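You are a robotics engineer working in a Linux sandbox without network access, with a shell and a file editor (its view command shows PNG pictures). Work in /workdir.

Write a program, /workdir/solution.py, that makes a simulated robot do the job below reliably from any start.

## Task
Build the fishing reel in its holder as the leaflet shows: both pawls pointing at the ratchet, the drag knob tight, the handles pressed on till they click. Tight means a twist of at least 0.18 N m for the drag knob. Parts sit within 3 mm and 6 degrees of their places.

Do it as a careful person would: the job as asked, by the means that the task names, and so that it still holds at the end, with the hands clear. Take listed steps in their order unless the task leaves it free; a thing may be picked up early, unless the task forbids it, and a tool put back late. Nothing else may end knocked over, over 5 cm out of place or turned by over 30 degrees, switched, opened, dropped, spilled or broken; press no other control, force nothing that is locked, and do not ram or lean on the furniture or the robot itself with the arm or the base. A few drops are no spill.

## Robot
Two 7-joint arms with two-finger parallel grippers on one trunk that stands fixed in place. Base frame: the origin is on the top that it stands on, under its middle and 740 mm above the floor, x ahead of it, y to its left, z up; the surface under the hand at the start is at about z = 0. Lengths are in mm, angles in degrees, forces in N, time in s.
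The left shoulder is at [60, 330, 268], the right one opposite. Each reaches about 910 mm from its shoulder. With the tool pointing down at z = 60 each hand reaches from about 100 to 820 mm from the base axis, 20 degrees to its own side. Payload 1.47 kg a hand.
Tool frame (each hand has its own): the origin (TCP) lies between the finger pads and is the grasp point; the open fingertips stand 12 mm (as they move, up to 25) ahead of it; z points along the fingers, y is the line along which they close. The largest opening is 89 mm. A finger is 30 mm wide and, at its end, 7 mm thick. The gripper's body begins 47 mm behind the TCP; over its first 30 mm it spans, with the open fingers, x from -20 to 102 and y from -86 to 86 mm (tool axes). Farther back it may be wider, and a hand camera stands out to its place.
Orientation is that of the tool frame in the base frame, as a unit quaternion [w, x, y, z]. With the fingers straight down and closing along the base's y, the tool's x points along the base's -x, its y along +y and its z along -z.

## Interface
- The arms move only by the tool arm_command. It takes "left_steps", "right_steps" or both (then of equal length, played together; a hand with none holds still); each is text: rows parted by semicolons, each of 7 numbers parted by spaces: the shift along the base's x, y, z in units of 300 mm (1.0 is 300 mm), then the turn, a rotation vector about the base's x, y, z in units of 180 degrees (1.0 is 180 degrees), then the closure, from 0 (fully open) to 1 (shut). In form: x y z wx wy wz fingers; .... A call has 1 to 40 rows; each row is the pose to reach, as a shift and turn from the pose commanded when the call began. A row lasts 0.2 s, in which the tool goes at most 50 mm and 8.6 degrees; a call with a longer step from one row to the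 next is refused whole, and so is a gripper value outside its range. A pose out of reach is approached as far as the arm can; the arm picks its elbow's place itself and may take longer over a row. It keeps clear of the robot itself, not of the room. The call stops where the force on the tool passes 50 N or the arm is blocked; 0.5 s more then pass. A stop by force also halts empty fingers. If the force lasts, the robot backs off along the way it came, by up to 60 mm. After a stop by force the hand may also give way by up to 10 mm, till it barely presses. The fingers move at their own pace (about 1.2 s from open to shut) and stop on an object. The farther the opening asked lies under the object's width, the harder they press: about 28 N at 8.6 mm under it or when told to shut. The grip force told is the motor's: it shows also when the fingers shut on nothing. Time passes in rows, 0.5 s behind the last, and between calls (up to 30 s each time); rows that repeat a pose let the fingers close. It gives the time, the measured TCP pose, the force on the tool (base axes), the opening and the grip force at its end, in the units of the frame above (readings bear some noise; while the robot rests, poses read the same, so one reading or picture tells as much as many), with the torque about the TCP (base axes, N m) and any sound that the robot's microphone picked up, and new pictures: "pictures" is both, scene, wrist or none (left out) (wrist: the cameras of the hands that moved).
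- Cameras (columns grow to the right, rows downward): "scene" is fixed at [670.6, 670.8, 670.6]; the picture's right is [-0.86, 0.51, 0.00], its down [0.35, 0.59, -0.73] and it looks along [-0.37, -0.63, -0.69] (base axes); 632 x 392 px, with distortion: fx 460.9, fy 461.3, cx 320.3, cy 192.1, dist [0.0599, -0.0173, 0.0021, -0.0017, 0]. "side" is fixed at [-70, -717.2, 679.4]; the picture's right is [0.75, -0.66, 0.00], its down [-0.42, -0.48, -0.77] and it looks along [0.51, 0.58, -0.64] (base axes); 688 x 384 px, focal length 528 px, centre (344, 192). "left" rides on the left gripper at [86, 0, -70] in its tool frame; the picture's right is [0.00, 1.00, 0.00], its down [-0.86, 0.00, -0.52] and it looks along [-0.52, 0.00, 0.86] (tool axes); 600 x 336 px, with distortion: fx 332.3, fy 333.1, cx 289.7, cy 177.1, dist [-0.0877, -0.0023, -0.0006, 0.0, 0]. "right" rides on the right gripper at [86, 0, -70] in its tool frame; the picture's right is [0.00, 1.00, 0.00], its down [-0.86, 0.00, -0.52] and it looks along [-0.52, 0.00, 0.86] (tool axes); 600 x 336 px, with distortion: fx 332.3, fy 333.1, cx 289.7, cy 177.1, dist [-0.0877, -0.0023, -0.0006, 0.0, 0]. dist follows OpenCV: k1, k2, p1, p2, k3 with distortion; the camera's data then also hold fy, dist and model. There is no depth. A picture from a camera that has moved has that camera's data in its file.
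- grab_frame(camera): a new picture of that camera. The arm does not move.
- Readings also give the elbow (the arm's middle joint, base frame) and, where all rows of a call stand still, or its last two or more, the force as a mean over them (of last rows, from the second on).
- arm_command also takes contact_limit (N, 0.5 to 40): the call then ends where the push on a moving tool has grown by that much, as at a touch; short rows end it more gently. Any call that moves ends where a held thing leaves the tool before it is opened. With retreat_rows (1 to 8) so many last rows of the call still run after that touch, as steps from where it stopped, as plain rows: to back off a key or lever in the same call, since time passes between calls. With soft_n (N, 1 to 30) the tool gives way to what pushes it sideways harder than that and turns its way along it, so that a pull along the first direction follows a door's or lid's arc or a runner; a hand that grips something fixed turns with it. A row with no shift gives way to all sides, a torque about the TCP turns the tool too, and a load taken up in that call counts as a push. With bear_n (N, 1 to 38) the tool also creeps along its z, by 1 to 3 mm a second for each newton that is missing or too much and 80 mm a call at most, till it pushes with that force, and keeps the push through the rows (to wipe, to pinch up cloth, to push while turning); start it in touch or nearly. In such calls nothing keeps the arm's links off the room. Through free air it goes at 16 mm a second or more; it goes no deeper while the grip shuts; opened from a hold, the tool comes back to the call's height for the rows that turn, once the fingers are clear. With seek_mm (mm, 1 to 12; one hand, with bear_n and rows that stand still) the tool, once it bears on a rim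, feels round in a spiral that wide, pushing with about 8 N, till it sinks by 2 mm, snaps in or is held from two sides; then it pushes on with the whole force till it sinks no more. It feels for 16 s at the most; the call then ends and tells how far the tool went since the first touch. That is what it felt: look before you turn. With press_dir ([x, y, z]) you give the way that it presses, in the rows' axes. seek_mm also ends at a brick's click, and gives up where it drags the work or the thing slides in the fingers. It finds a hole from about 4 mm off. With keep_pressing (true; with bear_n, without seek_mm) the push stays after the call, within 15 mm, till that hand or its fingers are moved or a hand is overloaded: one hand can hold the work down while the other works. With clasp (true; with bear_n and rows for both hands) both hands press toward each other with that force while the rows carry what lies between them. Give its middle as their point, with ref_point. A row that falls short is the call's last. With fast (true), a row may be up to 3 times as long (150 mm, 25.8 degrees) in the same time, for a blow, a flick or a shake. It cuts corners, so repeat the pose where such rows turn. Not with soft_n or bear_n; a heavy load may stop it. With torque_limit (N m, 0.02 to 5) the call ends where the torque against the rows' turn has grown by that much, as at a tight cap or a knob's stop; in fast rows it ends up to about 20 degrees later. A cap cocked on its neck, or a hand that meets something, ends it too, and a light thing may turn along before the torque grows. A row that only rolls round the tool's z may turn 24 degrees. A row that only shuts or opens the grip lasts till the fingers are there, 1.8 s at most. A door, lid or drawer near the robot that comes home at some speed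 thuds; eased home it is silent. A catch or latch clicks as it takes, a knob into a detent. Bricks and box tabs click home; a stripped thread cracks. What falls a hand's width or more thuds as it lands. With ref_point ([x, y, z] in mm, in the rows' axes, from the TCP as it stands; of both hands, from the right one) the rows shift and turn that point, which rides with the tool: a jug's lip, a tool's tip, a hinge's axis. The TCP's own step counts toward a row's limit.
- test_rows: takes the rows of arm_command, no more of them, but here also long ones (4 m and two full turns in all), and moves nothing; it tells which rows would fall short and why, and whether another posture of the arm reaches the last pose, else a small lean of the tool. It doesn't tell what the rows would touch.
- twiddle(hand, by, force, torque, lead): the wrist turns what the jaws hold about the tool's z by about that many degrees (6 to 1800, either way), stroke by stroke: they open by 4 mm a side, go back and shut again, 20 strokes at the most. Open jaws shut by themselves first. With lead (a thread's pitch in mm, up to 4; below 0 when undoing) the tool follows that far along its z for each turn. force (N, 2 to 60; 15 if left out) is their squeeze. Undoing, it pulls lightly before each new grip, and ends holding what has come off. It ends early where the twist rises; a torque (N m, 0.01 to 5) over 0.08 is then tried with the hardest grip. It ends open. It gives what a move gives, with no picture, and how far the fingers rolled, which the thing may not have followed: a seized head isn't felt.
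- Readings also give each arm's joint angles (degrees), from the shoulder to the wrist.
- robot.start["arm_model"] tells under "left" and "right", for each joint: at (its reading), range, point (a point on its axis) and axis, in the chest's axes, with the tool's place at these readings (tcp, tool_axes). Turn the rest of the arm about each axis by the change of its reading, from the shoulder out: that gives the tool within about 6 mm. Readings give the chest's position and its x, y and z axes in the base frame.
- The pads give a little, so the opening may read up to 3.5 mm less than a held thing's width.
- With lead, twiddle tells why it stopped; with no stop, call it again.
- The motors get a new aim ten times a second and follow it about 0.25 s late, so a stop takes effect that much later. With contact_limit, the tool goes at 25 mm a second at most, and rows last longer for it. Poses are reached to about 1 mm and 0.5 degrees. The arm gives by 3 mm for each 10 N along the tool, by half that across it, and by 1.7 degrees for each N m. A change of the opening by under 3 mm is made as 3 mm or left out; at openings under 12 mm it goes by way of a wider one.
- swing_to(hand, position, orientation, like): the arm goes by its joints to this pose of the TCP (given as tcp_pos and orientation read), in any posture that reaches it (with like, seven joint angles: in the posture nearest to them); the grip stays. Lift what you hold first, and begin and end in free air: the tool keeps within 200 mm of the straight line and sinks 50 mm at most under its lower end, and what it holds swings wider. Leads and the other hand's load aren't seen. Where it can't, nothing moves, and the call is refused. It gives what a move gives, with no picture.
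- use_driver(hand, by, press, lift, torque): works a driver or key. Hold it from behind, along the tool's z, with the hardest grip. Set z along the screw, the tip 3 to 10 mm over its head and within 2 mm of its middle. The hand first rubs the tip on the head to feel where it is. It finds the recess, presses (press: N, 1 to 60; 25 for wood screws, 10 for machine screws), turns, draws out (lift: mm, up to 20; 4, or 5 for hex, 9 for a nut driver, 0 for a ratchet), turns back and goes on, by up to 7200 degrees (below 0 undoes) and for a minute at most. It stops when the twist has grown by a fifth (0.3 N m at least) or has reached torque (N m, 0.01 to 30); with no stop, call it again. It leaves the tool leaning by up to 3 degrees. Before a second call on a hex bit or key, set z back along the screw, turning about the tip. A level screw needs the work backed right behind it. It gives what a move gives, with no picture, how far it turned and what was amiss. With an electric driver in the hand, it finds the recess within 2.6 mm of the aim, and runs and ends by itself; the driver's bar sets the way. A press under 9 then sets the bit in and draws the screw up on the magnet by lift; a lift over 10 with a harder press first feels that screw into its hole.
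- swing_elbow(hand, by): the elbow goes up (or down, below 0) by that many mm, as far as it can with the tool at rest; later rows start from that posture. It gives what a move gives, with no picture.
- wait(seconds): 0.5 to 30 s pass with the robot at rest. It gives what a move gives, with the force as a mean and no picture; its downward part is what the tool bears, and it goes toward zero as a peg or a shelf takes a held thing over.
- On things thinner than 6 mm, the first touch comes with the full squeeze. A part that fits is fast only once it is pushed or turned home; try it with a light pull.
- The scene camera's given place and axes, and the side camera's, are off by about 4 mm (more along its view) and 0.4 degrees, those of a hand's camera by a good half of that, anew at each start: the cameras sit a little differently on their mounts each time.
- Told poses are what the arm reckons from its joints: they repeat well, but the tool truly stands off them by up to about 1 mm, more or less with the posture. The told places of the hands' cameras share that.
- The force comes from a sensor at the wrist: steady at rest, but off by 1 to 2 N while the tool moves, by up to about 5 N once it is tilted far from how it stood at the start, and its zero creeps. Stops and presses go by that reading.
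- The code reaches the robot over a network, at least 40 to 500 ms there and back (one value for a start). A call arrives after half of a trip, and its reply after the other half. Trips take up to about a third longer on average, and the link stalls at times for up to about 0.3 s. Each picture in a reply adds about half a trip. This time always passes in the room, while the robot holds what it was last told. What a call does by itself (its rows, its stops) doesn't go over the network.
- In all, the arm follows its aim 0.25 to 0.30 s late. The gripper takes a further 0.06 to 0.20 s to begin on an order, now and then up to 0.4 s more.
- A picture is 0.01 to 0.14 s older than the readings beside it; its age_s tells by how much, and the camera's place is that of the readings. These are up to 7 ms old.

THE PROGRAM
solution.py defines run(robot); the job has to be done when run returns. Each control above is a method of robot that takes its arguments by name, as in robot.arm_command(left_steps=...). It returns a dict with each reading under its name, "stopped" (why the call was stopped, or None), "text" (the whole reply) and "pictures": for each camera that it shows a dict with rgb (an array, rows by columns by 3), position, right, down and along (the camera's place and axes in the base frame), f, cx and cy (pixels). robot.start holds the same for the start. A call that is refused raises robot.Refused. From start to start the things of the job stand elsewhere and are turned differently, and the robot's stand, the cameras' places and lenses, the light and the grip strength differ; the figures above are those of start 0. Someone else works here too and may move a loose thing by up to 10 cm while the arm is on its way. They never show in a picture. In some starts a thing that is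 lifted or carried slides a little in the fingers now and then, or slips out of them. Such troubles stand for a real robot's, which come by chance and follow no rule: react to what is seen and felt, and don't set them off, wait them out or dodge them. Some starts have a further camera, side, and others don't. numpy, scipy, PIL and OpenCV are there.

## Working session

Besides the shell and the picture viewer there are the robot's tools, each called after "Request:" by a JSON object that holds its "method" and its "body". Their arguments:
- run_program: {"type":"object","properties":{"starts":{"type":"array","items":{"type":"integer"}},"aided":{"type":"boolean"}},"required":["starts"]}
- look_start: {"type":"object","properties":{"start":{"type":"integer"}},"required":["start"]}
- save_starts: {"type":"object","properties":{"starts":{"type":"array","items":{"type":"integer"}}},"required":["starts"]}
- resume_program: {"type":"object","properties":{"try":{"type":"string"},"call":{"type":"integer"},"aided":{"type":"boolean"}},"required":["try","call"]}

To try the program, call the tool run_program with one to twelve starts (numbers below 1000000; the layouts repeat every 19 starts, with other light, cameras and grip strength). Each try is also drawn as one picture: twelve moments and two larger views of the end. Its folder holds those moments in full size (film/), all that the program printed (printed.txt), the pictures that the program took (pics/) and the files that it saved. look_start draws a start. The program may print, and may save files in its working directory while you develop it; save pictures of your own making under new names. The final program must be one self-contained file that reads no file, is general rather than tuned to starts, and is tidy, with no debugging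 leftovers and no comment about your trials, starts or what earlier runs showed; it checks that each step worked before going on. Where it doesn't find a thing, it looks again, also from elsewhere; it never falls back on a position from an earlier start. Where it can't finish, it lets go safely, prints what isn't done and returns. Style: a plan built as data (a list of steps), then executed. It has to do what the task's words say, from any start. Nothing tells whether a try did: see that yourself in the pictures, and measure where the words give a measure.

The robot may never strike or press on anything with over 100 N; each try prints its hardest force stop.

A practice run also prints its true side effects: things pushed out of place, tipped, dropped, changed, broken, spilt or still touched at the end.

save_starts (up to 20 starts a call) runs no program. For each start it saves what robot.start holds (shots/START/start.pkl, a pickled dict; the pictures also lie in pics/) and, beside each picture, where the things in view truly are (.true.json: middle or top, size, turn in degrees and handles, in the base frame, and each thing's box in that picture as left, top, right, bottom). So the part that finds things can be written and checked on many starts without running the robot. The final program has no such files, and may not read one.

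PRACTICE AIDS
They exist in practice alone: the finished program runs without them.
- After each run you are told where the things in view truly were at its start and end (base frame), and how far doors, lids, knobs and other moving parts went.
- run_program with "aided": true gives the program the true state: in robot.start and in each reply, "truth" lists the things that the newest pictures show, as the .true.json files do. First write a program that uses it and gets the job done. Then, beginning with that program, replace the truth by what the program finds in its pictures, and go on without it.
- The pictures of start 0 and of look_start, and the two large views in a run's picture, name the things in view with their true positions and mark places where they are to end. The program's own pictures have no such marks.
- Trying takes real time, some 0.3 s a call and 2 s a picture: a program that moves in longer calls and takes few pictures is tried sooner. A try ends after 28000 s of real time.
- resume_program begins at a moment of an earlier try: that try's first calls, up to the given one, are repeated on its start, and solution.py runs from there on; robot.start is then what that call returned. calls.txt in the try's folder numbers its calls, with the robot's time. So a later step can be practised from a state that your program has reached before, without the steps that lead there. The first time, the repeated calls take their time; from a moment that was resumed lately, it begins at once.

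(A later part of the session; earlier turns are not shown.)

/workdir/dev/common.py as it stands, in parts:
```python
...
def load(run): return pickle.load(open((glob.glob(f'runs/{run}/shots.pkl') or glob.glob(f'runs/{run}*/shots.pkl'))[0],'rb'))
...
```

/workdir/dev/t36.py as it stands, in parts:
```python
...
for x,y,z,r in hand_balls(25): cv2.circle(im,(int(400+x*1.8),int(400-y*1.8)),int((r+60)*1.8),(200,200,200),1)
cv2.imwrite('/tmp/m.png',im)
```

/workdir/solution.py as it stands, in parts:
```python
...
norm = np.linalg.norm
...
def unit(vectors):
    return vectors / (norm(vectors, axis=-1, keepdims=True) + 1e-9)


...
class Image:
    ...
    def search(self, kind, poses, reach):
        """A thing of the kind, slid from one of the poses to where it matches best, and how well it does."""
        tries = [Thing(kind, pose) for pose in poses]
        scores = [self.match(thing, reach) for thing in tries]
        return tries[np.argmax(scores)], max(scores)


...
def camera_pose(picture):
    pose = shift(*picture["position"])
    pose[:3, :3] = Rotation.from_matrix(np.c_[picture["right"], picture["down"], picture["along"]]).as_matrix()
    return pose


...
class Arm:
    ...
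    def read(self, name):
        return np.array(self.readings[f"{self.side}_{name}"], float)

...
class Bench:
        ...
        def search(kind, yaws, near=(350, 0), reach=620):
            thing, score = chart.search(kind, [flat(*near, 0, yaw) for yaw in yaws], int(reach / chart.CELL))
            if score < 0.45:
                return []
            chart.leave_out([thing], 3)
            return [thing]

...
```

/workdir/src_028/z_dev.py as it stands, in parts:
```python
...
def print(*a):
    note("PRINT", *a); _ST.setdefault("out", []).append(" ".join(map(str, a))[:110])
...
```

View /workdir/runs/029_start102/film.png

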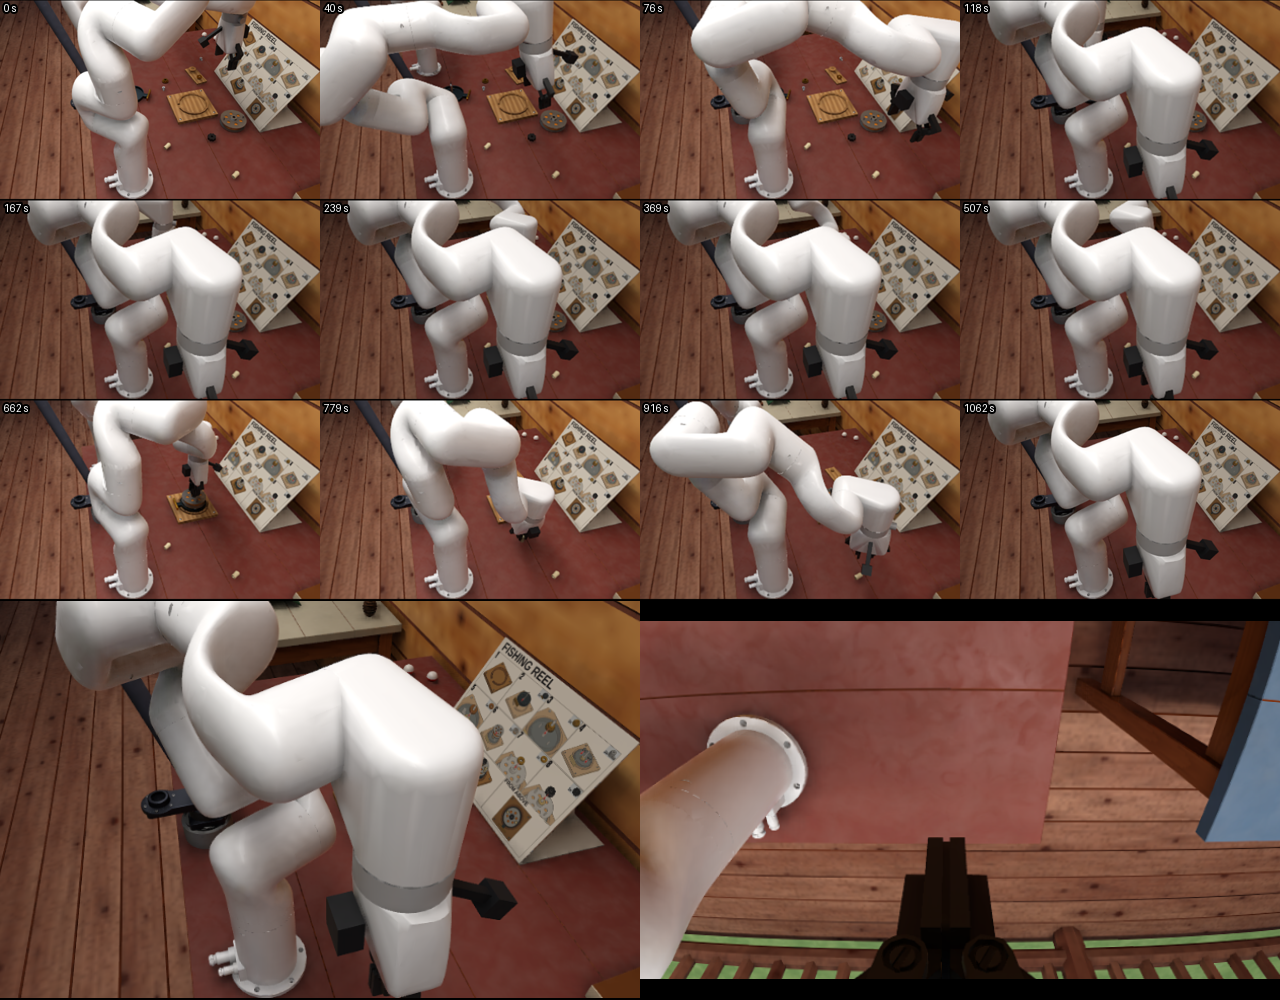

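```bash
cd /workdir; ls runs/029_start102 runs/029_start102/film; ls runs/029_start102/pics | wc -l; ls runs/029_start102/pics | tail -6; tail -5 runs/029_start102/calls.txt | cut -c1-200; for r in runs/029*; do echo -n "$r snaps: "; grep -c -i snap $r/calls.txt; done; cmp solution.py runs/029_start102/solution.py && echo same
```

```text
runs/029_start102:
calls.txt
film
film.png
pics
printed.txt
solution.py

runs/029_start102/film:
00_0s.png
01_40s.png
02_76s.png
03_118s.png
04_167s.png
05_239s.png
06_369s.png
07_507s.png
08_662s.png
09_779s.png
10_916s.png
11_1062s.png
242
682_right.json
682_right.png
685_right.json
685_right.png
694_right.json
694_right.png
641 1054.2 s arm_command
642 1055.2 s arm_command
643 1056.4 s arm_command
644 1059.2 s swing_to
645 1061.9 s swing_to
runs/029_start100 snaps: 0
runs/029_start101 snaps: 0
runs/029_start102 snaps: 0
runs/029_start103 snaps: 0
runs/029_start104 snaps: 0
runs/029_start105 snaps: 0
runs/029_start106 snaps: 0
runs/029_start95 snaps: 0
runs/029_start96 snaps: 0
runs/029_start97 snaps: 0
runs/029_start98 snaps: 0
runs/029_start99 snaps: 0
same
```

```bash
cd /workdir; cat > dev/verify.py <<'E'
# crops of the hand cameras' pictures over the reel: the last one in which the pawls show, and the last of all
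import sys,glob,json,re,numpy as np,cv2
exec(open('solution.py').read())
def views(run):
    for f in sorted(glob.glob(f'runs/{run}/pics/*.json'),key=lambda f:int(re.search(r'/(\d+)_[a-z]+\.json',f)[1])):
        d=json.load(open(f))
        if not re.search('left|right',f): continue
        yield f,d
def crop(f,d,p,r=75):
    im=cv2.imread(f[:-5]+'.png'); R=np.c_[d['right'],d['down'],d['along']]; q=(np.array(p)-d['position'])@R
    u=q[:2]/q[2]*d['f']+(d['cx'],d['cy']); s=r*d['f']/q[2]
    M=np.array([[130/s,0,130-u[0]*130/s],[0,130/s,130-u[1]*130/s]]); out=cv2.warpAffine(im,M,(260,260),flags=cv2.INTER_CUBIC)
    out=np.clip(255*(out/255.)**.75,0,255).astype(np.uint8)
    cv2.putText(out,f.split('/')[1][4:]+' '+f.split('/')[-1][:-5],(3,14),0,.45,(0,255,255),1); return out
tiles=[]
for a in sys.argv[1:]:
    run,x,y,mode=a.split(':'); p=np.array([float(x),float(y),40.]); over=[]
    for f,d in views(run):
        v=p-d['position']
        if abs(norm(v)-215)<8 and unit(v)@d['along']>.98 and norm(v[:2])<110: over.append((f,d))
    if mode=='end': tiles.append(crop(*over[-1],p+(0,0,25)))
    else:
        # the last two successive views from the same place are the rechecks of the pawls
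        n=[int(re.search(r'/(\d+)_',f.split('pics')[1])[1]) for f,_ in over]
        i=[k for k in range(1,len(n)) if n[k]-n[k-1]<=6]; print(run,n,i)
        tiles.append(crop(*over[i[-1]],p-(0,0,15)))
while len(tiles)%4: tiles.append(np.zeros_like(tiles[0]))
cv2.imwrite('/tmp/m.png',np.vstack([np.hstack(tiles[i:i+4]) for i in range(0,len(tiles),4)]))
E
cat runs/029_start102/pics/694_right.json | head -c 500; echo; python3 dev/verify.py 029_start95:375:-51:p 029_start97:375:49:p 029_start105:375:-49:p 029_start106:375:-151:p 029_start102:376:-51:end 028_start85:275:-51:p 028_start87:375:-151:p 028_start89:325:-101:p
```

```text
{"position": [423.5, -50.5, 250.3], "right": [0.0103, -1.0, 0.0024], "down": [-0.9441, -0.009, 0.3296], "along": [-0.3296, -0.0056, -0.9441], "f": 332.3, "cx": 289.7, "cy": 177.1, "fy": 333.1, "dist": [-0.0877, -0.0023, -0.0006, 0.0, 0], "model": "radial", "age_s": 0.03}
029_start95 [49, 55, 64, 78, 83, 92, 121, 134, 189, 209, 250, 306, 346, 408, 443, 447, 451, 481, 494, 528, 569, 629, 647, 706, 769, 810, 874] [1, 4, 15, 16]
029_start97 [50, 55, 64, 78, 84, 93, 122, 135, 190, 212, 260, 290, 326, 331, 335, 358, 372, 406, 436, 493, 600, 648] [1, 4, 13, 14]
029_start105 [50, 55, 65, 78, 84, 93, 134, 147, 212, 284, 318, 354, 358, 363, 383, 397, 419, 459, 489, 550, 631, 706] [1, 4, 12, 13]
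029_start106 [50, 55, 65, 78, 83, 88, 128, 141, 183, 219, 259, 298, 302, 306, 326, 340, 374, 410, 469, 586, 634] [1, 4, 5, 12, 13]
028_start85 [50, 56, 65, 79, 85, 96, 127, 140, 255, 285, 364, 399, 404, 408, 439, 453, 487, 517, 575, 656, 715] [1, 4, 12, 13]
028_start87 [49, 54, 63, 76, 81, 86, 126, 139, 181, 204, 244, 291, 329, 333, 338, 357, 371, 404, 440, 499, 600, 652] [1, 4, 5, 13, 14]
028_start89 [49, 54, 63, 76, 81, 86, 115, 128, 192, 226, 258, 295, 299, 303, 335, 349, 382, 418, 476, 559, 639] [1, 4, 5, 12, 13]
```

View /tmp/m.png

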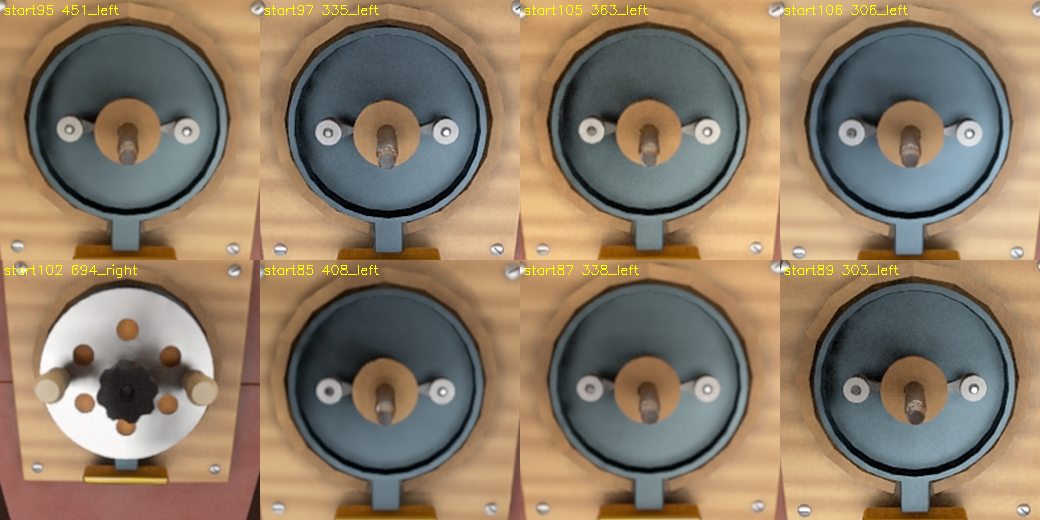

